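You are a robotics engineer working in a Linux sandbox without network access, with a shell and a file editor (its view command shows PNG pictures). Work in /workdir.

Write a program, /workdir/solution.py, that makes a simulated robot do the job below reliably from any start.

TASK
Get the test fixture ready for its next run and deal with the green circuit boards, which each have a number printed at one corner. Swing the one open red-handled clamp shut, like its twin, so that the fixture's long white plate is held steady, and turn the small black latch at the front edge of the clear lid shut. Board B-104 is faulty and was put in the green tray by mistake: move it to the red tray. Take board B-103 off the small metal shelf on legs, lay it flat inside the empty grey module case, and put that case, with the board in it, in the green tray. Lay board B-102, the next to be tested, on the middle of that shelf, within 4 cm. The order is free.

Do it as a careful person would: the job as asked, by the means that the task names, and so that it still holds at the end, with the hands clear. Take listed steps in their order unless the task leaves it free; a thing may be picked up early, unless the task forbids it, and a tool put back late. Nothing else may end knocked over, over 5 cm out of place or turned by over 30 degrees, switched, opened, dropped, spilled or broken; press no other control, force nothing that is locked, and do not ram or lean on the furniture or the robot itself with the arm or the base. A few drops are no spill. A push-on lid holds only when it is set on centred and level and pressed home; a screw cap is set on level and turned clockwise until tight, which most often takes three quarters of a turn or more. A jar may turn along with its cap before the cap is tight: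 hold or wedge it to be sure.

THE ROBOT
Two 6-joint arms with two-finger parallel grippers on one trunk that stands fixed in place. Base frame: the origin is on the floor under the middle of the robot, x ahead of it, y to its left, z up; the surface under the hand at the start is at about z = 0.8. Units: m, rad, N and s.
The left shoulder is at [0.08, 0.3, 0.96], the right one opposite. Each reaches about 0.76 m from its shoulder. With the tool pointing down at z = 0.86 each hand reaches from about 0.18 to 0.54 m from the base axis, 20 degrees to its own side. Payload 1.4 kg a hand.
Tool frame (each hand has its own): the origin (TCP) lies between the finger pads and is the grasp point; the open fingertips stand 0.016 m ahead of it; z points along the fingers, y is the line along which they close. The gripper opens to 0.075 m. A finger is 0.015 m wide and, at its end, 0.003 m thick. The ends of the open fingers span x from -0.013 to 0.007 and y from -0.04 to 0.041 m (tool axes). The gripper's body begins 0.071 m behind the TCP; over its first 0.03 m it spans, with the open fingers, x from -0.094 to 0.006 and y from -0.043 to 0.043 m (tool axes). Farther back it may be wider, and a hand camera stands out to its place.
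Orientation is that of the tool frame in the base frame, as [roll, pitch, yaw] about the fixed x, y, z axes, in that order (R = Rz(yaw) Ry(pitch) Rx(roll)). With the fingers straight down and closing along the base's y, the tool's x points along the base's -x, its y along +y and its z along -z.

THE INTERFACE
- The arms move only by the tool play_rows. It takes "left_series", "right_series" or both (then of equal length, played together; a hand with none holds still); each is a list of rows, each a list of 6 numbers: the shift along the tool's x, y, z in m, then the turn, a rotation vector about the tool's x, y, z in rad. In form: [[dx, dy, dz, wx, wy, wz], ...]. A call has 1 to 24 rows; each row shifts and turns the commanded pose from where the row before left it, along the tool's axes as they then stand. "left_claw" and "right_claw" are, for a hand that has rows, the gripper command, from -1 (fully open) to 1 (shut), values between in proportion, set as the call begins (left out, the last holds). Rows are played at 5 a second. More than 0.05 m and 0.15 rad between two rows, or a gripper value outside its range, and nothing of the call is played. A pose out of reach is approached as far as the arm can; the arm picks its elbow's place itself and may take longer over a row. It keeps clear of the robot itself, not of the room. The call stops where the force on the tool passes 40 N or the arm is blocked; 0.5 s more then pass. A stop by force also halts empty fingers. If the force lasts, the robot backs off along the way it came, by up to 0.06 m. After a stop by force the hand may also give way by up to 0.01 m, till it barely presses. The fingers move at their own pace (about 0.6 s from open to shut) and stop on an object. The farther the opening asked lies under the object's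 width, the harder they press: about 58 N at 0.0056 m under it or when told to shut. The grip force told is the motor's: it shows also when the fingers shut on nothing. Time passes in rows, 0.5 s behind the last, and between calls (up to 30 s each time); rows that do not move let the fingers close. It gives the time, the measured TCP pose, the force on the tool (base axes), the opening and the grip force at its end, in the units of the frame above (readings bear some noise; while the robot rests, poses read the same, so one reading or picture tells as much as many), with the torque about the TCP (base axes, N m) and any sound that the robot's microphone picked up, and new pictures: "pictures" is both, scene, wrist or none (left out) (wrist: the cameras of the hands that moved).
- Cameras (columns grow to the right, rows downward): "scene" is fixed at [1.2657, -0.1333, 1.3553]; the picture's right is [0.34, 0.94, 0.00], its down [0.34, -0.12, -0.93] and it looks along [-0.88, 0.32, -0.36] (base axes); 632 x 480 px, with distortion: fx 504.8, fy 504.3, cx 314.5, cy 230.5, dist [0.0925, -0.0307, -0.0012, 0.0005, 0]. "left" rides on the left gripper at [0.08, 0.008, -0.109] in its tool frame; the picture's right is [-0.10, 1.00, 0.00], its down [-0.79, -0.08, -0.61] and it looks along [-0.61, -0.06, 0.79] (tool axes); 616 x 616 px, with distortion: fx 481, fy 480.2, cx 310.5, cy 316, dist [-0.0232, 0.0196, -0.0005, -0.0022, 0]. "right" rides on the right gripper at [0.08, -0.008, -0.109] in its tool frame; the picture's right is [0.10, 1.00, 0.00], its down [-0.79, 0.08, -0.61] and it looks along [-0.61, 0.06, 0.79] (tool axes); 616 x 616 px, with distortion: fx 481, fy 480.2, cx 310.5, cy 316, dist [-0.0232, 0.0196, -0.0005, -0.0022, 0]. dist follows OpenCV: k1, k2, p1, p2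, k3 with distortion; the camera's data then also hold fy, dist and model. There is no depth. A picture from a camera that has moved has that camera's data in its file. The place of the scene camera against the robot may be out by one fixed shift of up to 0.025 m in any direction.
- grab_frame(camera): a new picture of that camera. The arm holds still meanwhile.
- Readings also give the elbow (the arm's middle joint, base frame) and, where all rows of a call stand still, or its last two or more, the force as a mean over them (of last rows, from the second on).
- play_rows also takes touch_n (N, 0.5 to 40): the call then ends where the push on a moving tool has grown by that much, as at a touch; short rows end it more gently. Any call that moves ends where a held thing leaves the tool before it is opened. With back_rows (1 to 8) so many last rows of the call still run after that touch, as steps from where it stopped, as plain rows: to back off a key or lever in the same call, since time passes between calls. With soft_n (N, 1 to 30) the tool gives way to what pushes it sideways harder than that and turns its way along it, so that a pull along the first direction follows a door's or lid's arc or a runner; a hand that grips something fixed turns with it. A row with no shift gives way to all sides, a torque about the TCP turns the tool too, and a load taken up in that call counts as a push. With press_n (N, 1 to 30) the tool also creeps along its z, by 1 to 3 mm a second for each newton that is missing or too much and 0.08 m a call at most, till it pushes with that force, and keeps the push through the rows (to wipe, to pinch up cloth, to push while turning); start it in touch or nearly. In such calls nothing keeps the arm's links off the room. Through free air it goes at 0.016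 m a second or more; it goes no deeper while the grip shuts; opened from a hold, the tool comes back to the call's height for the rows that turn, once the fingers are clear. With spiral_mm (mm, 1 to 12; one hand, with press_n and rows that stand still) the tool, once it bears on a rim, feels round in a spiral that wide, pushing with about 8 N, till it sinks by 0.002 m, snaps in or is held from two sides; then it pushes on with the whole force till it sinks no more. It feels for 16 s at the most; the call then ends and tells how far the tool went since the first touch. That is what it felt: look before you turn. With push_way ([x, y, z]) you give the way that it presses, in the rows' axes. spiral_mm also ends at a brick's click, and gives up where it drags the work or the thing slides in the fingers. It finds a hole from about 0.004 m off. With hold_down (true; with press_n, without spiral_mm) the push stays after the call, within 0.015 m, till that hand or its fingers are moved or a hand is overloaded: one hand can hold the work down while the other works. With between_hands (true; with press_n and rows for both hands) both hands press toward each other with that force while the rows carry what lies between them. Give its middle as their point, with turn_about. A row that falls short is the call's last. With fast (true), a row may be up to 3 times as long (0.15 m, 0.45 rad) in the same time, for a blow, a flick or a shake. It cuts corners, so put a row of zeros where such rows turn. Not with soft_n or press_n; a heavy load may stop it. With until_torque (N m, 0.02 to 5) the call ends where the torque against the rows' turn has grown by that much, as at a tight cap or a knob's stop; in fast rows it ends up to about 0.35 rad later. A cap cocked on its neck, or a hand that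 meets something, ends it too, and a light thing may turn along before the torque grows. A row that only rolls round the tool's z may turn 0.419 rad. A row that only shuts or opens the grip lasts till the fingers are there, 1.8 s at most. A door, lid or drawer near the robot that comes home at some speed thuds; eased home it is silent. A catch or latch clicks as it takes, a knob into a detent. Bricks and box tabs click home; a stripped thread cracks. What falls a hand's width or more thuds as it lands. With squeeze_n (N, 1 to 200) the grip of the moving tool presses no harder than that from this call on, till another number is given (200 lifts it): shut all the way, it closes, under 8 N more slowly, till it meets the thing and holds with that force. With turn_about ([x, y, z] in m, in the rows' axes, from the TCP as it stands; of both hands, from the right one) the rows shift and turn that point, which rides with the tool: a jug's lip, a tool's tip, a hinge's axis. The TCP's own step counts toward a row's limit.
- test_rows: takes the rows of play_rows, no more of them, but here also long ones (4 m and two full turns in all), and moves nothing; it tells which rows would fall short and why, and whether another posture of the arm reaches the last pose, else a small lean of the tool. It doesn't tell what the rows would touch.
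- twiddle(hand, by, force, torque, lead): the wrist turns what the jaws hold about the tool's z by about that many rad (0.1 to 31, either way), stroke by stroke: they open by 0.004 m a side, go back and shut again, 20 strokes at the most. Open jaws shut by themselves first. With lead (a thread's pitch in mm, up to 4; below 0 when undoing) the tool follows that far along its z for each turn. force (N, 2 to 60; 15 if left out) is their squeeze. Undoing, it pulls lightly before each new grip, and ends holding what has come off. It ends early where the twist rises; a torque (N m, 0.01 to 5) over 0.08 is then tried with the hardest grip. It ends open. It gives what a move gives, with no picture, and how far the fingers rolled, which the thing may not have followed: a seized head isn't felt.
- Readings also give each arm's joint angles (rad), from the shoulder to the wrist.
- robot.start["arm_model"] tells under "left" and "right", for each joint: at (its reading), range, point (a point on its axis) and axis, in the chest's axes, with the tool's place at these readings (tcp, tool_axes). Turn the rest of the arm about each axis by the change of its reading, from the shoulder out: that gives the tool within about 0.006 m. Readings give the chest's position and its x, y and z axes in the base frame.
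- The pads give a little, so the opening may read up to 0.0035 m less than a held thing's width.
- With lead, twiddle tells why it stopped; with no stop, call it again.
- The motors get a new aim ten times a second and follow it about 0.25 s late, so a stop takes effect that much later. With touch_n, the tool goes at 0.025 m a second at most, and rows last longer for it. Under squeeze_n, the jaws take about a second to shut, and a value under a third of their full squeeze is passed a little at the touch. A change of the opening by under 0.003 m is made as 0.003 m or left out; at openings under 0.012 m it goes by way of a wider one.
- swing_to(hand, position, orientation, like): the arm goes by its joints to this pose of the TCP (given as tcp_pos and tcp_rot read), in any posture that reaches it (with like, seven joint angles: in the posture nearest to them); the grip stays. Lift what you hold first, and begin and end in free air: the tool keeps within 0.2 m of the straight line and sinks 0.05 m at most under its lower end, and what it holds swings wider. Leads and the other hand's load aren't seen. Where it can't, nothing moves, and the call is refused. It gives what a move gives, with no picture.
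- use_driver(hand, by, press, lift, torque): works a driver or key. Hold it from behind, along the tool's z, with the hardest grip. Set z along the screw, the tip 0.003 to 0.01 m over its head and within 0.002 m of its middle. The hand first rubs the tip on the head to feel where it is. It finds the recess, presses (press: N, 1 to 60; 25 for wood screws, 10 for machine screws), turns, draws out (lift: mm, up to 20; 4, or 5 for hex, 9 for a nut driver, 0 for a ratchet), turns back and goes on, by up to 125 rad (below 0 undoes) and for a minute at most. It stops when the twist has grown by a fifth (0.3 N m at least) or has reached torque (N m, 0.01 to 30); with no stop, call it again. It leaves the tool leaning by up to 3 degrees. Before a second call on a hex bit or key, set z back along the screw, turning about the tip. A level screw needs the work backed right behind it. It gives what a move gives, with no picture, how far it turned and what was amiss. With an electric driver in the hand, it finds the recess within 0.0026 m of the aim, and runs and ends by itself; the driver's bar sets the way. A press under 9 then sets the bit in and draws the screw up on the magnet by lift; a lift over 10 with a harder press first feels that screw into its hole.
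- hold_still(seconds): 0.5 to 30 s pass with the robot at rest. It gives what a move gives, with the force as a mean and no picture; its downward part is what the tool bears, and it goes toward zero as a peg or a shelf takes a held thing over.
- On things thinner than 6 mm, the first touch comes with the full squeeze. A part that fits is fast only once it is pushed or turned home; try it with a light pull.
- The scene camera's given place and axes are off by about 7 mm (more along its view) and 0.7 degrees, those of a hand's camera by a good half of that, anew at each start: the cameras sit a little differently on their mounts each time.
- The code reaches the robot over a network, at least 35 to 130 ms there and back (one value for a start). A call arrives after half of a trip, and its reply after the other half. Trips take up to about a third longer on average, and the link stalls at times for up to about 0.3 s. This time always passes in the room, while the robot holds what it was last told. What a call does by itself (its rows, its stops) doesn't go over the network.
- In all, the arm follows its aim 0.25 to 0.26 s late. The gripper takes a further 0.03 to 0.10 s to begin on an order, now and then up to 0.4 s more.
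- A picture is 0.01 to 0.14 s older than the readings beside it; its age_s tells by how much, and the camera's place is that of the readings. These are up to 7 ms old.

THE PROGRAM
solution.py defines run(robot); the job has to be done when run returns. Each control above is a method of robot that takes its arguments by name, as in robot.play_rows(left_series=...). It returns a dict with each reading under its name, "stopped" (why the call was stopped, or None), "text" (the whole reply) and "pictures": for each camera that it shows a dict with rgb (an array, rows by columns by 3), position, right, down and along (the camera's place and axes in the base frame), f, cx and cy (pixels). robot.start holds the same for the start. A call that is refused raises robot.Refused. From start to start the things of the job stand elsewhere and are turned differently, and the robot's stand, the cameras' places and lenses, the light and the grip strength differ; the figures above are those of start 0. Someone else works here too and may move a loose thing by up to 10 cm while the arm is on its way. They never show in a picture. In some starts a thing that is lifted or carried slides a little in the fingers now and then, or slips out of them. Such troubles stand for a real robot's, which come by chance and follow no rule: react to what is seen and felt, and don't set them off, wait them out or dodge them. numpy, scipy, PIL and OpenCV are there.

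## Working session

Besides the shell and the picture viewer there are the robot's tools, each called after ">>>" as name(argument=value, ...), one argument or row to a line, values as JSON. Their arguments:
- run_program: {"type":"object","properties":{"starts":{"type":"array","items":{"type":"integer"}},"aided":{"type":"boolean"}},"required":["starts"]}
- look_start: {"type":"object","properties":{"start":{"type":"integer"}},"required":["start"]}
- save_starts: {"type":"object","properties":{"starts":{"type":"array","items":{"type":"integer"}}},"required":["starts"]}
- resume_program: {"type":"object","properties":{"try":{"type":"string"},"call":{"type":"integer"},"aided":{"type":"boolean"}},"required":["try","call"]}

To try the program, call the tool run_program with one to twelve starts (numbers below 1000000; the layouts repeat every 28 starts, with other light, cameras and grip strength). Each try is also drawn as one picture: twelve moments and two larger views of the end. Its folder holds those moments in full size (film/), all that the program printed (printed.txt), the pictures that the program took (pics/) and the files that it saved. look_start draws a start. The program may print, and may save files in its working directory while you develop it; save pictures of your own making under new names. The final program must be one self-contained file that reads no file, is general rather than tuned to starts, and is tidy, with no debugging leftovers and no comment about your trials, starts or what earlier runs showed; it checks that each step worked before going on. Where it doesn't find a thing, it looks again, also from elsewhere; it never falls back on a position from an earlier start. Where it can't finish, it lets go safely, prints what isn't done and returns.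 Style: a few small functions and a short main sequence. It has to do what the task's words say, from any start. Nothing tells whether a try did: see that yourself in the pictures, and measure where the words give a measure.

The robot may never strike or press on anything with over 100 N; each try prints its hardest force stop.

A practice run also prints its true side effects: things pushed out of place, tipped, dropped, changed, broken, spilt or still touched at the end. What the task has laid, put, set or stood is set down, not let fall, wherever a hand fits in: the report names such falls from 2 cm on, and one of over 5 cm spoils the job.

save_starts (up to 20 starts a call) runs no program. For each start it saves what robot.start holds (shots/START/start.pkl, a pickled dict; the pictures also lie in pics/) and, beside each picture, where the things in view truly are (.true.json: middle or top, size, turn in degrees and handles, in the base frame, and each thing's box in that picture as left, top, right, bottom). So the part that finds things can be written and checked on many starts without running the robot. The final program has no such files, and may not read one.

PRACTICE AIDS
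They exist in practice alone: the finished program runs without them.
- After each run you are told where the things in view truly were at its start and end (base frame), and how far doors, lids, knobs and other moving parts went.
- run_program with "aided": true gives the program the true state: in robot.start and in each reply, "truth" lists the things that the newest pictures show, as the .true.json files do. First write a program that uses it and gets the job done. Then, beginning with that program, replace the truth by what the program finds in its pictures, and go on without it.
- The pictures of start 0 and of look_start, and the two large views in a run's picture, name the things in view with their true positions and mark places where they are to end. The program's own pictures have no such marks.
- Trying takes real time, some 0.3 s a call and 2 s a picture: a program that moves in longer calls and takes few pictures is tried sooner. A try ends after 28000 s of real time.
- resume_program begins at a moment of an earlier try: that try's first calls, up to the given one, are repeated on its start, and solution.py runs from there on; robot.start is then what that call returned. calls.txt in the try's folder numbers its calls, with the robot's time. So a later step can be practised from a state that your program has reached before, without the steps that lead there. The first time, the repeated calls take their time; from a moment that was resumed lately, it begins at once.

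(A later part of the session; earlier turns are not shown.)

View /workdir/v/a.png

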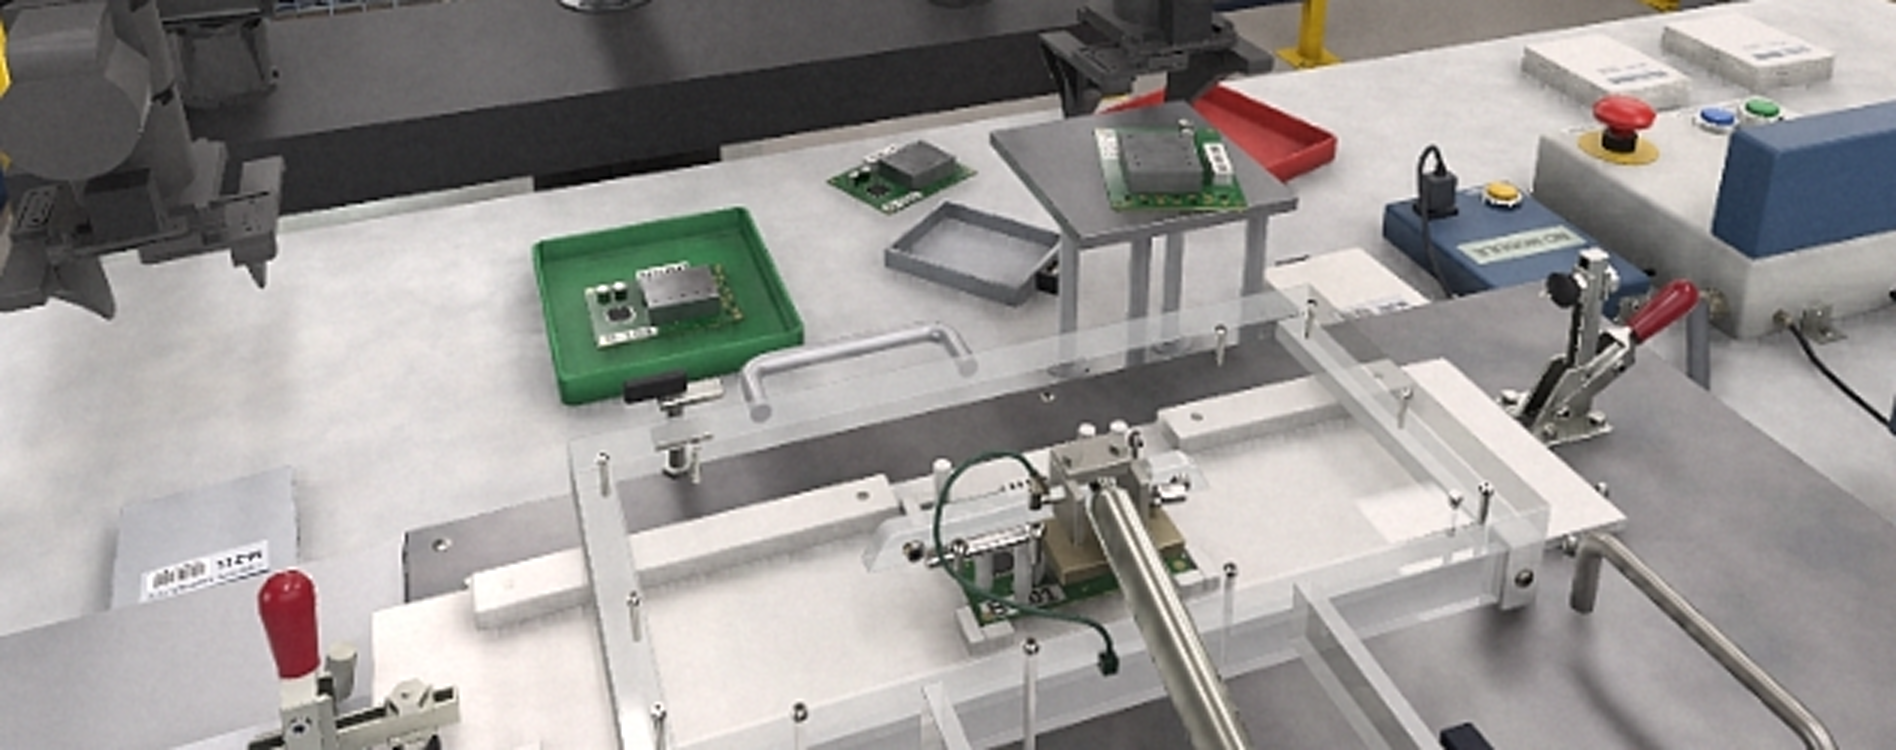

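View /workdir/v/m0.png

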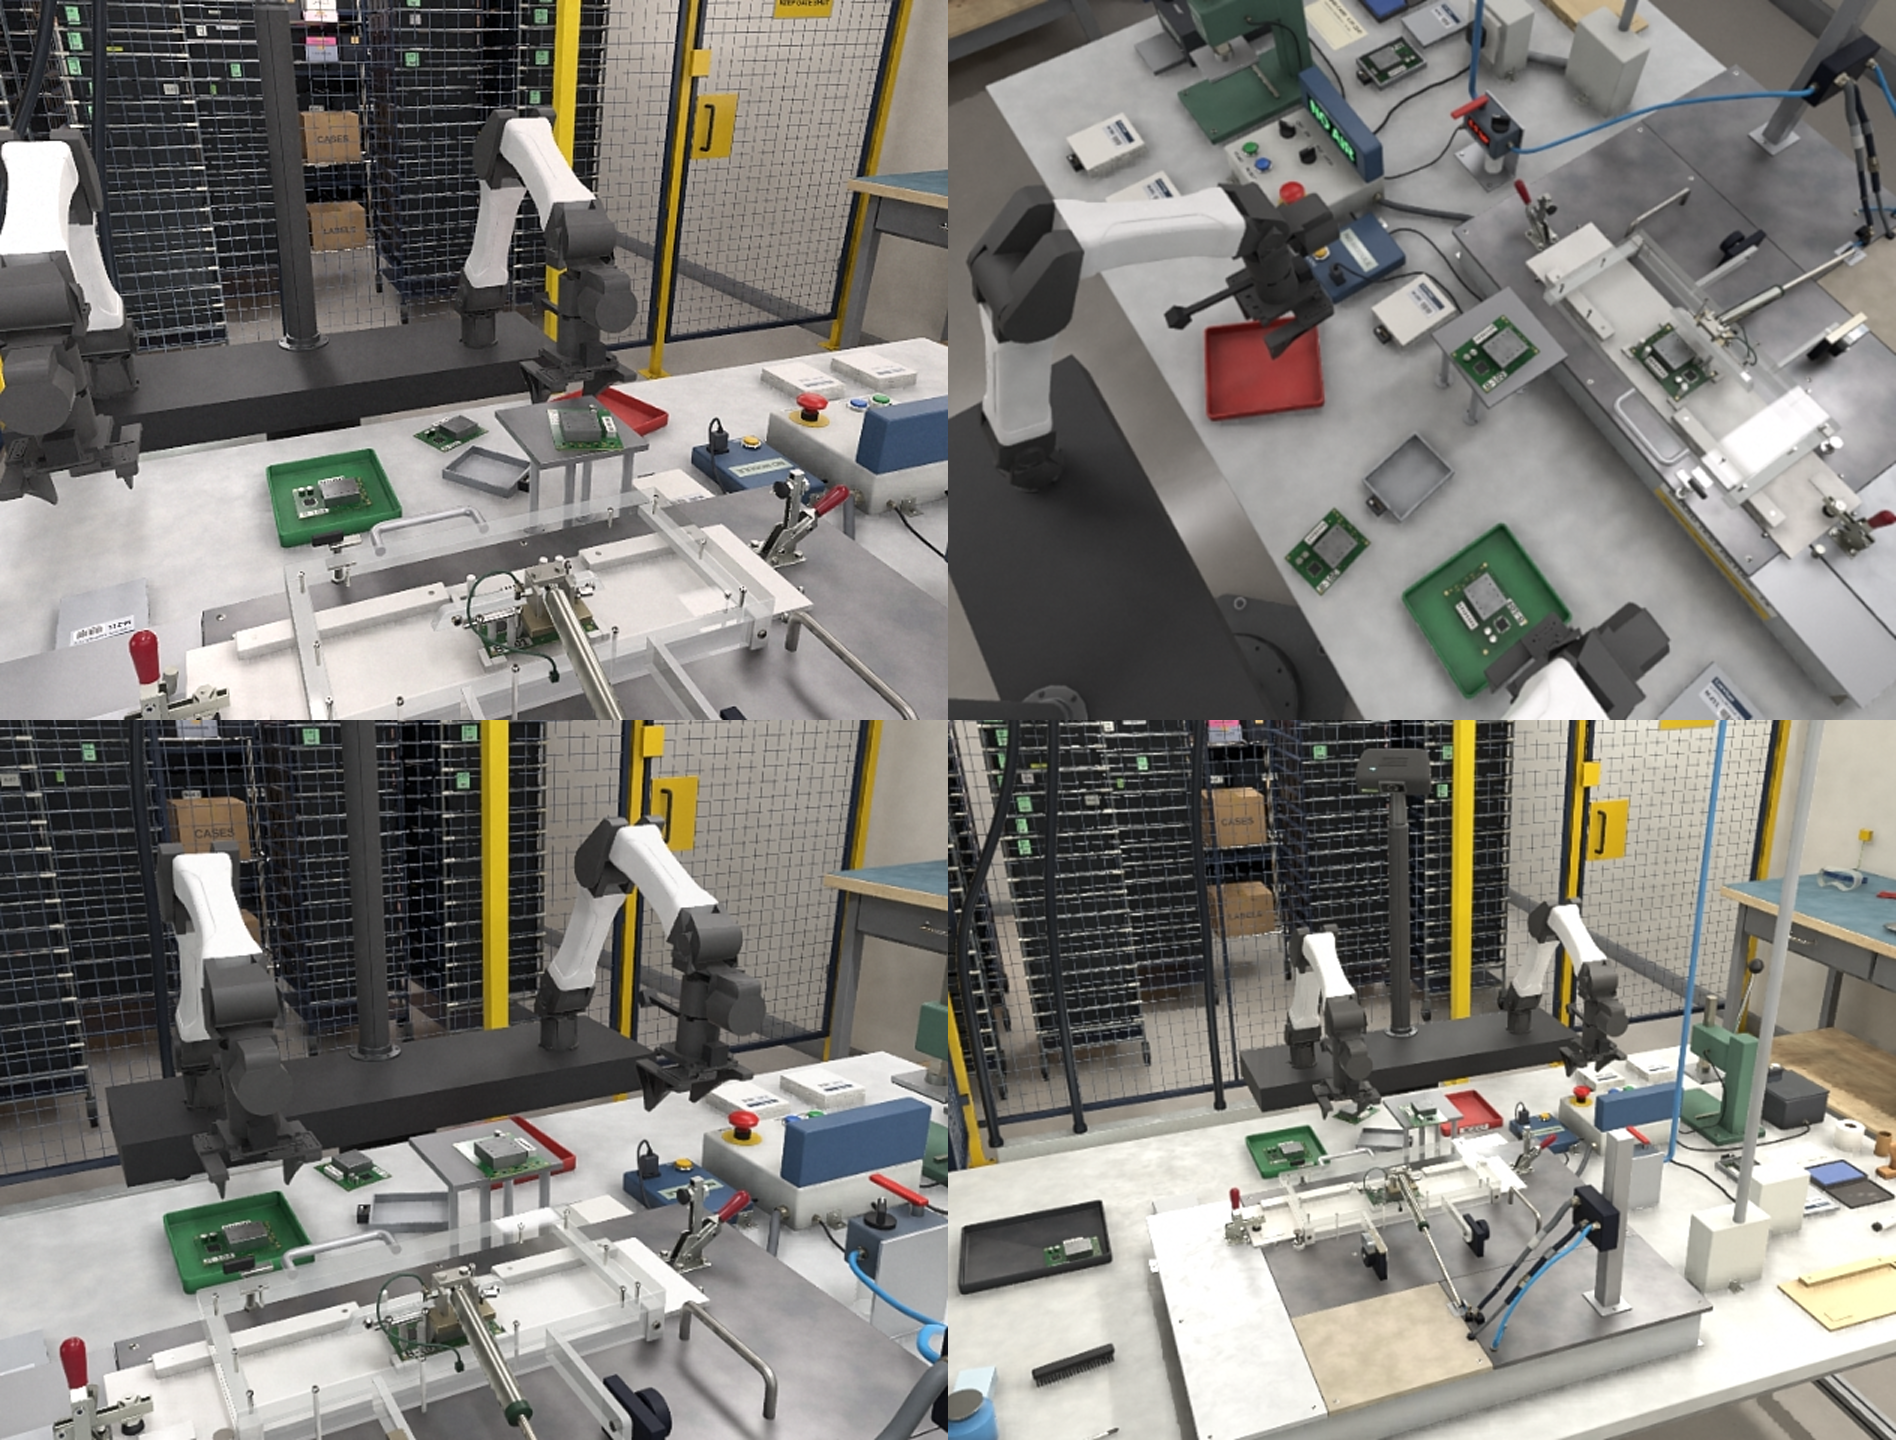

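View /workdir/v/m4.png

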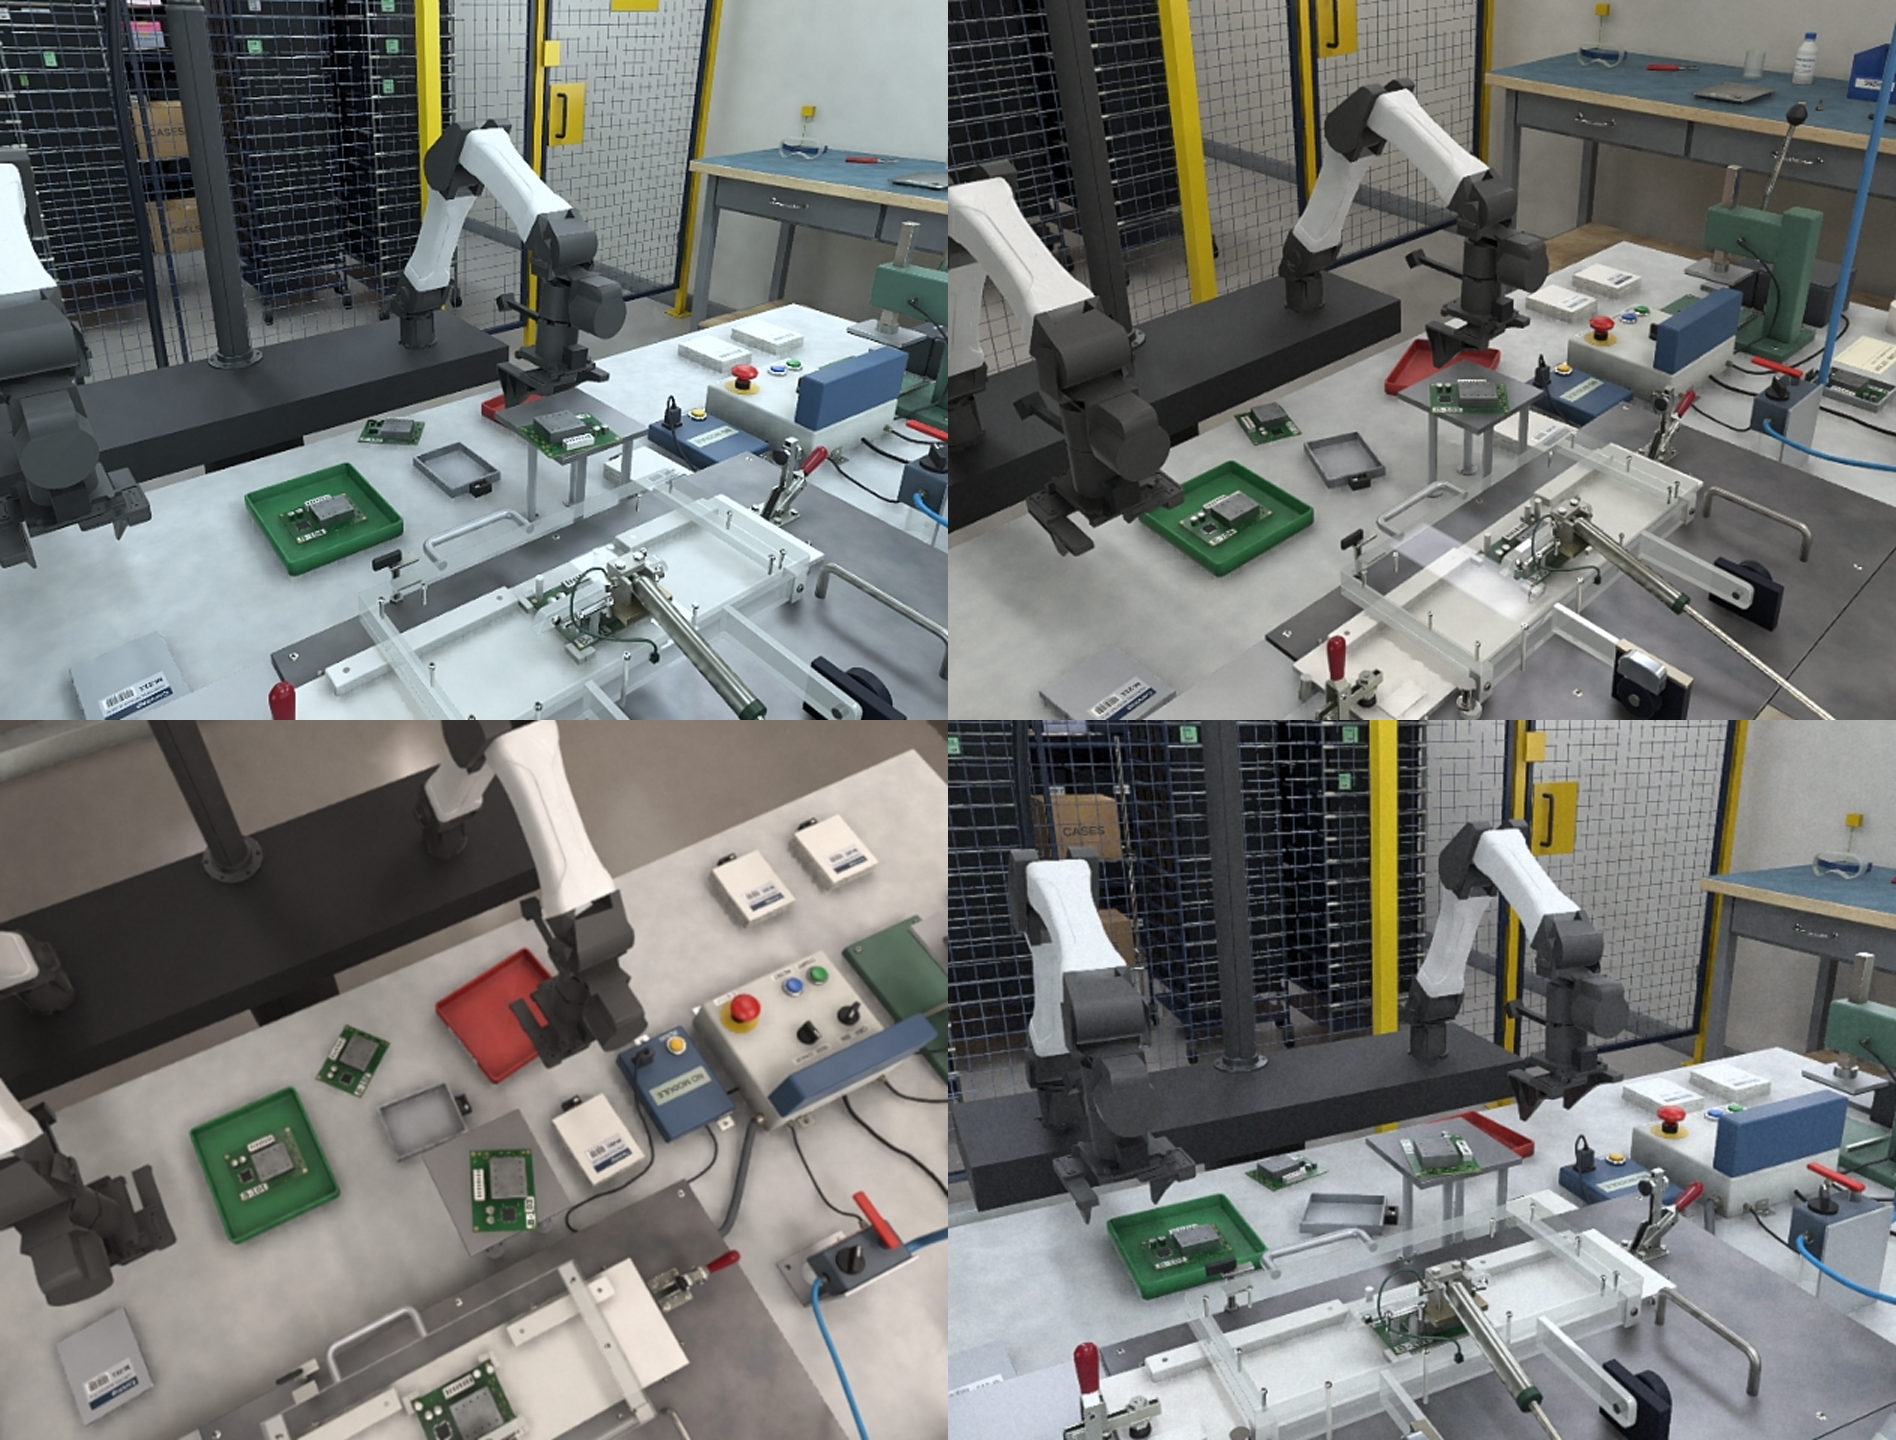

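View /workdir/v/m12.png

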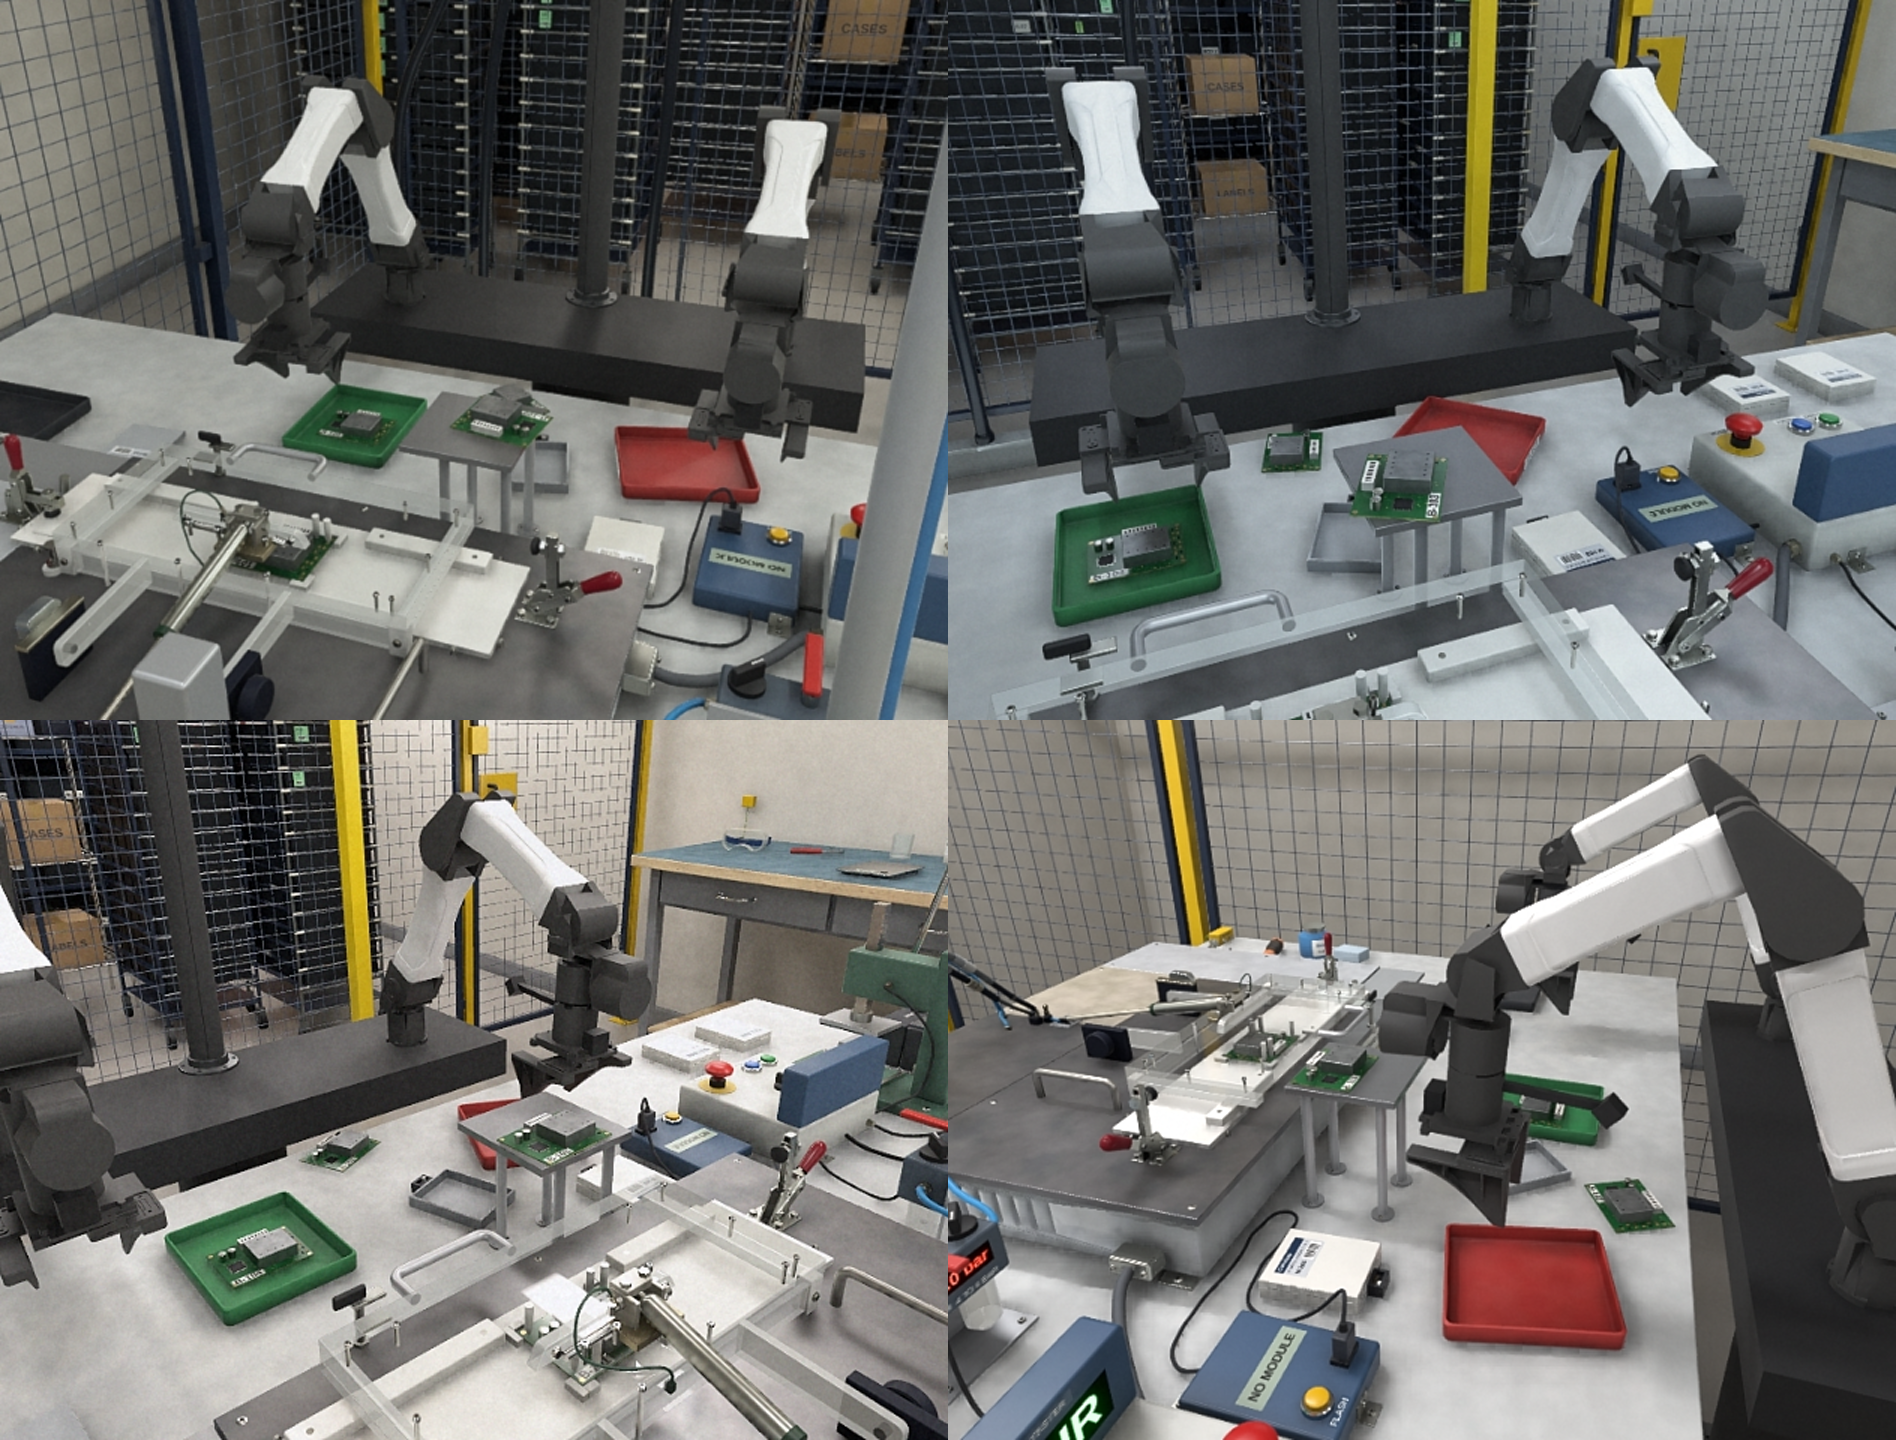

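View /workdir/v/m24.png

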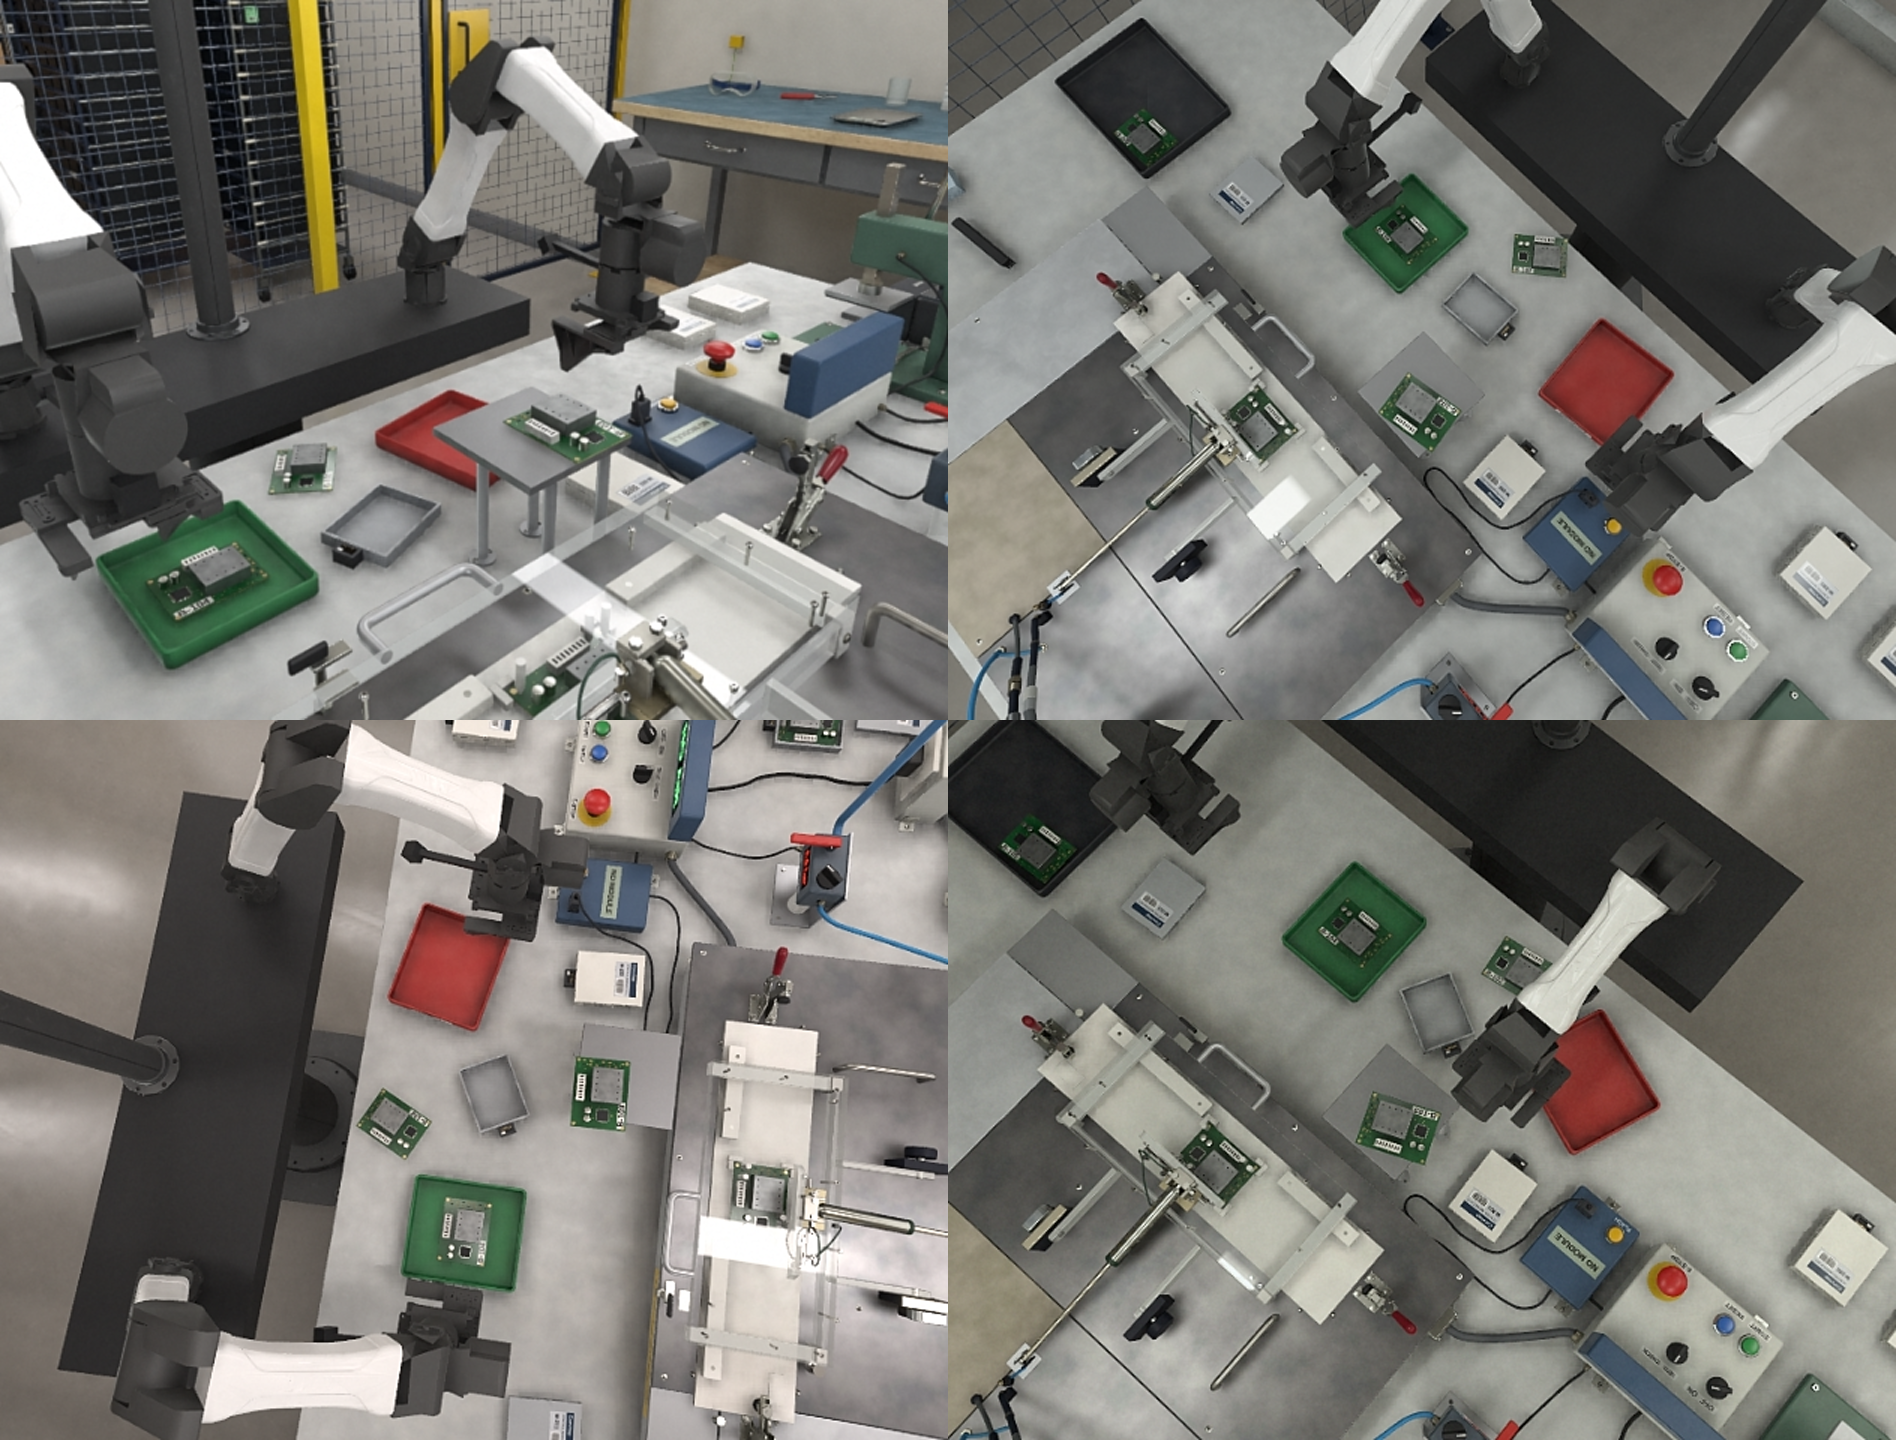

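```bash
cd /workdir; mkdir -p dev; cat > dev/kin0.py <<'E'
import numpy as np
from scipy.spatial.transform import Rotation as Rot
def pose(R=None,p=(0,0,0)):
    T=np.eye(4); T[:3,3]=p
    if R is not None: T[:3,:3]=R
    return T
def rv(v): return Rot.from_rotvec(v).as_matrix()
def Rz(a): return rv([0,0,a])
def Ry(a): return rv([0,a,0])
def Rx(a): return rv([a,0,0])
inv=np.linalg.inv
DOWN=np.diag([-1.,1,-1])
def tool_R(az,tilt,roll=0):
    return Rz(np.radians(az))@Ry(-np.radians(tilt))@DOWN@Rz(np.radians(roll))
class Kin:
    def __init__(s,start,side):
        m=start['arm_model'][side]; idx=[0,1,3,4,5,6]
        s.at=np.array(m['at'])[idx]; s.rng=np.array(m['range'])[idx]
        s.pt=np.array(m['point'])[idx]+start['chest position']; s.ax=np.array(m['axis'])[idx]
        s.ax/=np.linalg.norm(s.ax,axis=1)[:,None]
        s.T0=pose(Rot.from_matrix(np.array(m['tool_axes']).T).as_matrix(),np.array(m['tcp'])+start['chest position'])
    def links(s,q):
        T=np.eye(4); out=[]
        for i in range(6):
            R=rv(s.ax[i]*(q[i]-s.at[i])); T=T@pose(R,s.pt[i]-R@s.pt[i]); out.append(T)
        return out
    def fk(s,q): return s.links(q)[-1]@s.T0
    def jac(s,q):
        L=s.links(q); p=(L[-1]@s.T0)[:3,3]; J=np.zeros((6,6))
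        for i in range(6):
            a=L[i][:3,:3]@s.ax[i]; o=L[i][:3,:3]@s.pt[i]+L[i][:3,3]
            J[:3,i]=np.cross(a,p-o); J[3:,i]=a
        return J
    def ik(s,T,q=None):
        q=s.at.copy() if q is None else np.array(q,float)
        W=np.diag([1,1,1,.2,.2,.2])
        for it in range(150):
            C=s.fk(q); e=np.r_[T[:3,3]-C[:3,3],Rot.from_matrix(T[:3,:3]@C[:3,:3].T).as_rotvec()]
            if np.abs(W@e).max()<1e-4: return q
            J=W@s.jac(q); d=np.linalg.solve(J.T@J+1e-4*np.eye(6),J.T@W@e)
            q=np.clip(q+d*min(1,.3/np.abs(d).max()),s.rng[:,0],s.rng[:,1])
        return None
class Hand:
    def __init__(s,robot,side):
        s.r=robot; s.side=side; s.k=Kin(robot.start,side); s.read(robot.start); s.cmd=s.T.copy()
    def read(s,d):
        s.d=d; s.T=pose(Rot.from_euler('xyz',d[s.side+'_tcp_rot']).as_matrix(),d[s.side+'_tcp_pos'])
        s.q=np.array(d[s.side+'_joint angles'])[[0,1,3,4,5,6]]
    def rows(s,poses):
        out=[]
        for T in poses:
            D=inv(s.cmd)@T; out.append([*map(float,D[:3,3]),*map(float,Rot.from_matrix(D[:3,:3]).as_rotvec())]); s.cmd=T
        return out
    def play(s,rows,claw=None,pictures=None,**kw):
        for i in range(0,len(rows),24):
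            a={s.side+'_series':rows[i:i+24],**kw}
            if claw is not None: a[s.side+'_claw']=claw
            if pictures and i+24>=len(rows): a['pictures']=pictures
            d=s.r.play_rows(**a); s.read(d)
            if d['stopped']: print('STOP',d['stopped']); break
        return d
    def line(s,T,step=.03,**kw):
        w=Rot.from_matrix(s.cmd[:3,:3].T@T[:3,:3]).as_rotvec(); dp=T[:3,3]-s.cmd[:3,3]
        n=int(max(np.linalg.norm(dp)/step,np.linalg.norm(w)/.12))+1
        return s.play(s.rows([pose(s.cmd[:3,:3]@rv(w*t),s.cmd[:3,3]+dp*t) for t in np.arange(1,n+1)/n])+[[0]*6]*2,**kw)
    def joints(s,T,**kw):
        q0=s.k.ik(s.cmd,s.q); q1=s.k.ik(T,q0)
        if q1 is None: q1=s.k.ik(T)
        if q1 is None: print('no ik',T[:3,3]); return None
        n=int(np.abs(q1-q0).sum()/.12)+1
        return s.play(s.rows([s.k.fk(q0+(q1-q0)*t) for t in np.arange(1,n+1)/n])+[[0]*6]*2,**kw)
E
cat > dev/t1.py <<'E'
import pickle,sys; sys.path.insert(0,'dev')
from kin0 import *
d=pickle.load(open('shots/0/start.pkl','rb'))
k=Kin(d,'left')
np.set_printoptions(precision=3,suppress=True,linewidth=150)
for tilt in (-20,0,15,30,45,60,75,90):
    print('tilt',tilt)
    for z in (0.81,0.9,0.97,1.05,1.1,1.2):
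        ok=[x for x in np.arange(0.1,0.86,0.02) if k.ik(pose(tool_R(0,tilt),(x,.3,z))) is not None]
        print('  z',z,(round(min(ok),2),round(max(ok),2)) if ok else None,end=';')
    print()
E
time python3 dev/t1.py
```

```text
tilt -20
  z 0.81 (np.float64(0.1), np.float64(0.44));  z 0.9 (np.float64(0.1), np.float64(0.38));  z 0.97 (np.float64(0.16), np.float64(0.26));  z 1.05 None;  z 1.1 None;  z 1.2 None;
tilt 0
  z 0.81 (np.float64(0.1), np.float64(0.54));  z 0.9 (np.float64(0.1), np.float64(0.5));  z 0.97 (np.float64(0.12), np.float64(0.44));  z 1.05 None;  z 1.1 None;  z 1.2 None;
tilt 15
  z 0.81 (np.float64(0.1), np.float64(0.6));  z 0.9 (np.float64(0.1), np.float64(0.58));  z 0.97 (np.float64(0.12), np.float64(0.54));  z 1.05 (np.float64(0.18), np.float64(0.46));  z 1.1 None;  z 1.2 None;
tilt 30
  z 0.81 (np.float64(0.2), np.float64(0.66));  z 0.9 (np.float64(0.1), np.float64(0.64));  z 0.97 (np.float64(0.1), np.float64(0.6));  z 1.05 (np.float64(0.14), np.float64(0.56));  z 1.1 (np.float64(0.2), np.float64(0.52));  z 1.2 None;
tilt 45
  z 0.81 (np.float64(0.3), np.float64(0.72));  z 0.9 (np.float64(0.18), np.float64(0.7));  z 0.97 (np.float64(0.12), np.float64(0.68));  z 1.05 (np.float64(0.12), np.float64(0.64));  z 1.1 (np.float64(0.14), np.float64(0.6));  z 1.2 (np.float64(0.24), np.float64(0.48));
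tilt 60
  z 0.81 (np.float64(0.36), np.float64(0.78));  z 0.9 (np.float64(0.24), np.float64(0.76));  z 0.97 (np.float64(0.2), np.float64(0.74));  z 1.05 (np.float64(0.1), np.float64(0.7));  z 1.1 (np.float64(0.1), np.float64(0.68));  z 1.2 (np.float64(0.14), np.float64(0.58));
tilt 75
  z 0.81 (np.float64(0.48), np.float64(0.8));  z 0.9 (np.float64(0.38), np.float64(0.8));  z 0.97 (np.float64(0.28), np.float64(0.8));  z 1.05 (np.float64(0.22), np.float64(0.76));  z 1.1 (np.float64(0.14), np.float64(0.74));  z 1.2 (np.float64(0.1), np.float64(0.68));
tilt 90
  z 0.81 (np.float64(0.62), np.float64(0.82));  z 0.9 (np.float64(0.54), np.float64(0.82));  z 0.97 (np.float64(0.4), np.float64(0.82));  z 1.05 (np.float64(0.28), np.float64(0.8));  z 1.1 (np.float64(0.24), np.float64(0.8));  z 1.2 (np.float64(0.1), np.float64(0.74));
real	0m45.231s
user	0m45.077s
sys	0m0.085s
```

```bash
cd /workdir; cat > dev/e1.py <<'E'
import pickle
def run(robot):
    np.set_printoptions(precision=4,suppress=True,linewidth=150)
    L,R=Hand(robot,'left'),Hand(robot,'right'); log=[]
    def go(h,p,az,tilt,roll,tag,line=False,claw=None,pic='wrist'):
        T=pose(tool_R(az,tilt,roll),p)
        d=(h.line if line else h.joints)(T,pictures=pic,claw=claw)
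        if d is None: return
        E=inv(T)@h.T
        print(tag,h.side,'t',d['time'],'err',h.T[:3,3]-T[:3,3],np.degrees(Rot.from_matrix(E[:3,:3]).as_rotvec()).round(2),'F',d[h.side+'_wrist_force'],'gap',d[h.side+'_finger_gap'])
        log.append(dict(tag=tag,side=h.side,cmd=T,d=d))
    go(L,(.33,.3,1.0),0,0,0,'up',True)
    print(L.d['text']); print(L.d.keys())
    go(R,(.33,-.3,1.0),0,0,0,'up',True)
    go(L,(.24,.19,1.0),-30,0,0,'b102')
    go(L,(.26,.185,.92),-30,0,0,'b102')
    go(L,(.279,.175,.86),-65,0,0,'b102')
    go(L,(.279,.175,.86),-65,0,0,'b102shut',claw=1)
    go(L,(.279,.175,.86),-65,0,0,'b102half',claw=0)
    go(L,(.279,.175,.88),25,0,0,'b102',claw=-1)
    go(L,(.279,.175,.90),-115,0,0,'b102')
    go(L,(.38,.19,.97),-15,0,0,'case')
    go(L,(.40,.18,.90),-50,0,0,'case')
    go(L,(.40,.18,.88),40,0,0,'case')
    go(L,(.40,.2,1.06),-10,15,0,'shelf')
    go(L,(.53,.226,1.07),-10,30,0,'shelf')
    go(L,(.59,.226,1.06),-10,40,0,'shelf')
    go(L,(.55,.39,1.08),10,35,0,'clamp')
    go(L,(.66,.40,1.07),10,55,0,'clamp')
    go(L,(.66,.42,1.05),10,60,80,'clamp')
    go(L,(.3,.39,1.0),15,5,0,'red')
    go(R,(.33,-.08,1.0),35,5,0,'green')
    go(R,(.38,-.05,.9),35,0,0,'green')
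    go(R,(.5,-.13,1.05),20,25,0,'latch')
    go(R,(.61,-.1,1.02),20,45,0,'latch')
    go(R,(.66,-.075,1.0),20,55,0,'latch')
    go(R,(.35,-.15,1.05),90,45,0,'other')
    go(L,(.35,.25,1.0),0,0,0,'x',pic='both')
    d=robot.grab_frame(camera='right'); log.append(dict(tag='other2',side='right',d=d,cmd=R.cmd))
    pickle.dump(log,open('log.pkl','wb'))
E
cat dev/kin0.py dev/e1.py > solution.py
```

```text
(no output)
```

>>> run_program(
  starts=[0],
  aided=true,
)

```text
start 0: the program ran to its end; ended at 93 s after 32 calls; force stops 0; side effects: none; picture: runs/003_start0/film.png
truly, at the start (base frame, m): console-side clamp lever middle [0.78, 0.391, 0.932], turned to 58.0 degrees (shut 0.0, open 58.0); lid latch middle [0.677, -0.066, 0.936], turned to 90.0 degrees (shut 0.0, open 90.0); circuit board middle [0.4, -0.03, 0.813], turned 90.0 degrees; circuit board middle [0.605, 0.225, 0.97], turned -19.0 degrees; grey module case middle [0.417, 0.193, 0.807], turned -50.0 degrees; green tray top [0.4, -0.03, 0.803], turned 90.0 degrees; circuit board middle [0.279, 0.175, 0.809], turned 115.0 degrees; pick-off shelf top [0.59, 0.226, 0.961], turned 90.0 degrees; reject tray middle [0.321, 0.405, 0.811], turned 18.0 degrees; grey case cover middle [0.55, -0.285, 0.806], turned 94.0 degrees; electronics module middle [0.562, 0.385, 0.81], turned 93.0 degrees; module cover middle [0.57, 0.385, 0.818], turned 93.0 degrees; programming plug middle [0.5, 0.495, 0.847], turned 90.0 degrees; programming lead middle [0.622, 0.423, 0.813]; flash button middle [0.502, 0.548, 0.835], slid to -0.0 (shut 0.0, open 0.004); pass tray middle [0.4, -0.03, 0.811], turned 90.0 degrees
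truly, at the end (base frame, m): console-side clamp lever middle [0.78, 0.391, 0.932], turned to 58.0 degrees (shut 0.0, open 58.0); lid latch middle [0.677, -0.066, 0.936], turned to 90.0 degrees (shut 0.0, open 90.0); circuit board middle [0.4, -0.03, 0.813], turned 90.0 degrees; red tray top [0.321, 0.405, 0.803], turned 18.0 degrees; circuit board middle [0.605, 0.225, 0.97], turned -19.0 degrees; grey module case middle [0.417, 0.193, 0.807], turned -50.0 degrees; green tray top [0.4, -0.03, 0.803], turned 90.0 degrees; circuit board middle [0.279, 0.175, 0.809], turned 115.0 degrees; pick-off shelf top [0.59, 0.226, 0.961], turned 90.0 degrees; reject tray middle [0.321, 0.405, 0.811], turned 18.0 degrees; pass tray middle [0.4, -0.03, 0.811], turned 90.0 degrees; module cover middle [0.57, 0.385, 0.818], turned 93.0 degrees; electronics module middle [0.562, 0.385, 0.81], turned 93.0 degrees; programming plug middle [0.5, 0.495, 0.847], turned 90.0 degrees; grey case cover middle [0.55, -0.285, 0.806], turned 94.0 degrees; flash button middle [0.502, 0.548, 0.835], slid to -0.0 (shut 0.0, open 0.004)
truly, parts that move: console-side clamp lever turns from 0 (shut) to 58 (open) degrees: 58 at the start, 58 to 58 on the way, 58 at the end; lid latch turns from 0 (shut) to 90 (open) degrees: 90 at the start, 90 to 90 on the way, 90 at the end; flash button slides from 0 (shut) to 4 (open) mm: -0 at the start, -0 to -0 on the way, -0 at the end; console-side clamp arm turns from 0 (shut) to 90 (open) degrees: 88 at the start, 88 to 88 on the way, 88 at the end; sprung pressure fingers slides from 0 (shut) to 3 (open) mm: 1.4 at the start, 1.4 to 1.4 on the way, 1.4 at the end; acrylic fixture lid turns from 0 (shut) to 72 (open) degrees: -0 at the start, -0 to -0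 on the way, -0 at the end; emergency stop button slides from 0 (shut) to 8 (open) mm: 0 at the start, 0 to 0 on the way, 0 at the end; air regulator knob turns from 0 (shut) to 270 (open) degrees: 225 at the start, 225 to 225 on the way, 225 at the end
llow a turn about the tool's z of", 'chest position', 'chest axes', 'truth', 'pictures'])
up right t 4.0 err [ 0.0006  0.0003 -0.0053] [ 0.21  0.69 -0.21] F [0.0, -0.4, -1.4] gap 0.075
b102 left t 6.8 err [ 0.0028  0.0001 -0.0011] [ 0.32  0.11 -0.29] F [1.7, -1.4, 1.3] gap 0.075
b102 left t 9.0 err [-0.0001 -0.0019  0.0038] [ 0.32 -0.29 -0.4 ] F [0.5, -0.6, 2.2] gap 0.075
b102 left t 11.9 err [0.002  0.0001 0.0013] [-0.09 -0.4  -0.68] F [0.9, -0.7, 1.0] gap 0.075
b102shut left t 13.9 err [0.0012 0.0002 0.0009] [ 0.02 -0.17 -0.74] F [-1.1, 1.1, -0.8] gap 0.0
b102half left t 15.3 err [0.0013 0.0001 0.0008] [ 0.02 -0.17 -0.74] F [-0.5, 0.1, 1.2] gap 0.0379
b102 left t 19.3 err [-0.001  -0.0018 -0.0023] [-0.21  0.11  0.33] F [1.4, -1.8, -0.8] gap 0.075
b102 left t 25.5 err [ 0.0013 -0.0006 -0.0009] [ 0.03 -0.11 -0.37] F [3.3, -1.5, 1.0] gap 0.075
case left t 32.6 err [-0.0002 -0.0005  0.0001] [-0.09 -0.17  0.39] F [-5.2, 1.2, -3.2] gap 0.075
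case left t 35.6 err [0.0016 0.002  0.0032] [-0.32 -0.4  -0.52] F [0.9, 0.6, 0.5] gap 0.075
case left t 39.8 err [ 0.0006 -0.001  -0.0027] [-0.49  0.23  0.83] F [3.1, -1.2, 0.3] gap 0.075
shelf left t 44.2 err [ 0.0018  0.0008 -0.0044] [ 0.19  0.33 -0.5 ] F [2.0, 0.8, 0.4] gap 0.075
shelf left t 47.4 err [-0.0032 -0.0006  0.0023] [-0.29  0.61 -0.15] F [-4.4, -0.6, -1.6] gap 0.075
shelf left t 49.2 err [-0.0021 -0.001   0.0017] [-0.26  0.18  0.  ] F [-6.1, 1.0, -3.6] gap 0.075
clamp left t 51.4 err [ 0.0026 -0.0032 -0.0021] [0.38 0.28 0.42] F [-0.7, 0.0, -0.6] gap 0.075
clamp left t 53.8 err [-0.0029  0.0018  0.0064] [ 0.23 -0.18  0.23] F [-3.2, -0.1, -0.1] gap 0.075
clamp left t 60.3 err [ 0.0021  0.0017 -0.0091] [ 1.08  0.26 -0.42] F [6.5, 1.2, 1.5] gap 0.075
red left t 67.9 err [ 0.0043  0.0009 -0.0011] [-0.25 -0.33  0.75] F [3.4, 0.0, 0.7] gap 0.075
green right t 71.1 err [-0.0006  0.0001  0.0013] [-0.72 -0.1   0.01] F [-4.7, -4.0, -2.3] gap 0.075
green right t 73.3 err [-0.0033  0.0004  0.0026] [-0.21 -0.    0.13] F [-5.2, -3.0, -1.6] gap 0.075
latch right t 76.0 err [0.0003 0.0005 0.002 ] [-0.24  0.02 -0.08] F [-5.6, -1.8, -4.2] gap 0.075
latch right t 78.7 err [-0.0018  0.0021  0.0074] [ 0.09 -0.61  0.06] F [-1.8, 0.1, 0.0] gap 0.075
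latch right t 80.4 err [-0.0002 -0.0006  0.0073] [-0.12 -0.41 -0.02] F [2.1, 1.3, 2.4] gap 0.075
other right t 89.8 err [ 0.0027  0.001  -0.0013] [-0.    0.6   0.09] F [2.5, 0.9, 2.3] gap 0.075
x left t 93.2 err [-0.0003  0.0008  0.0007] [ 0.32 -0.29  0.32] F [-4.2, 1.6, -2.1] gap 0.075
```

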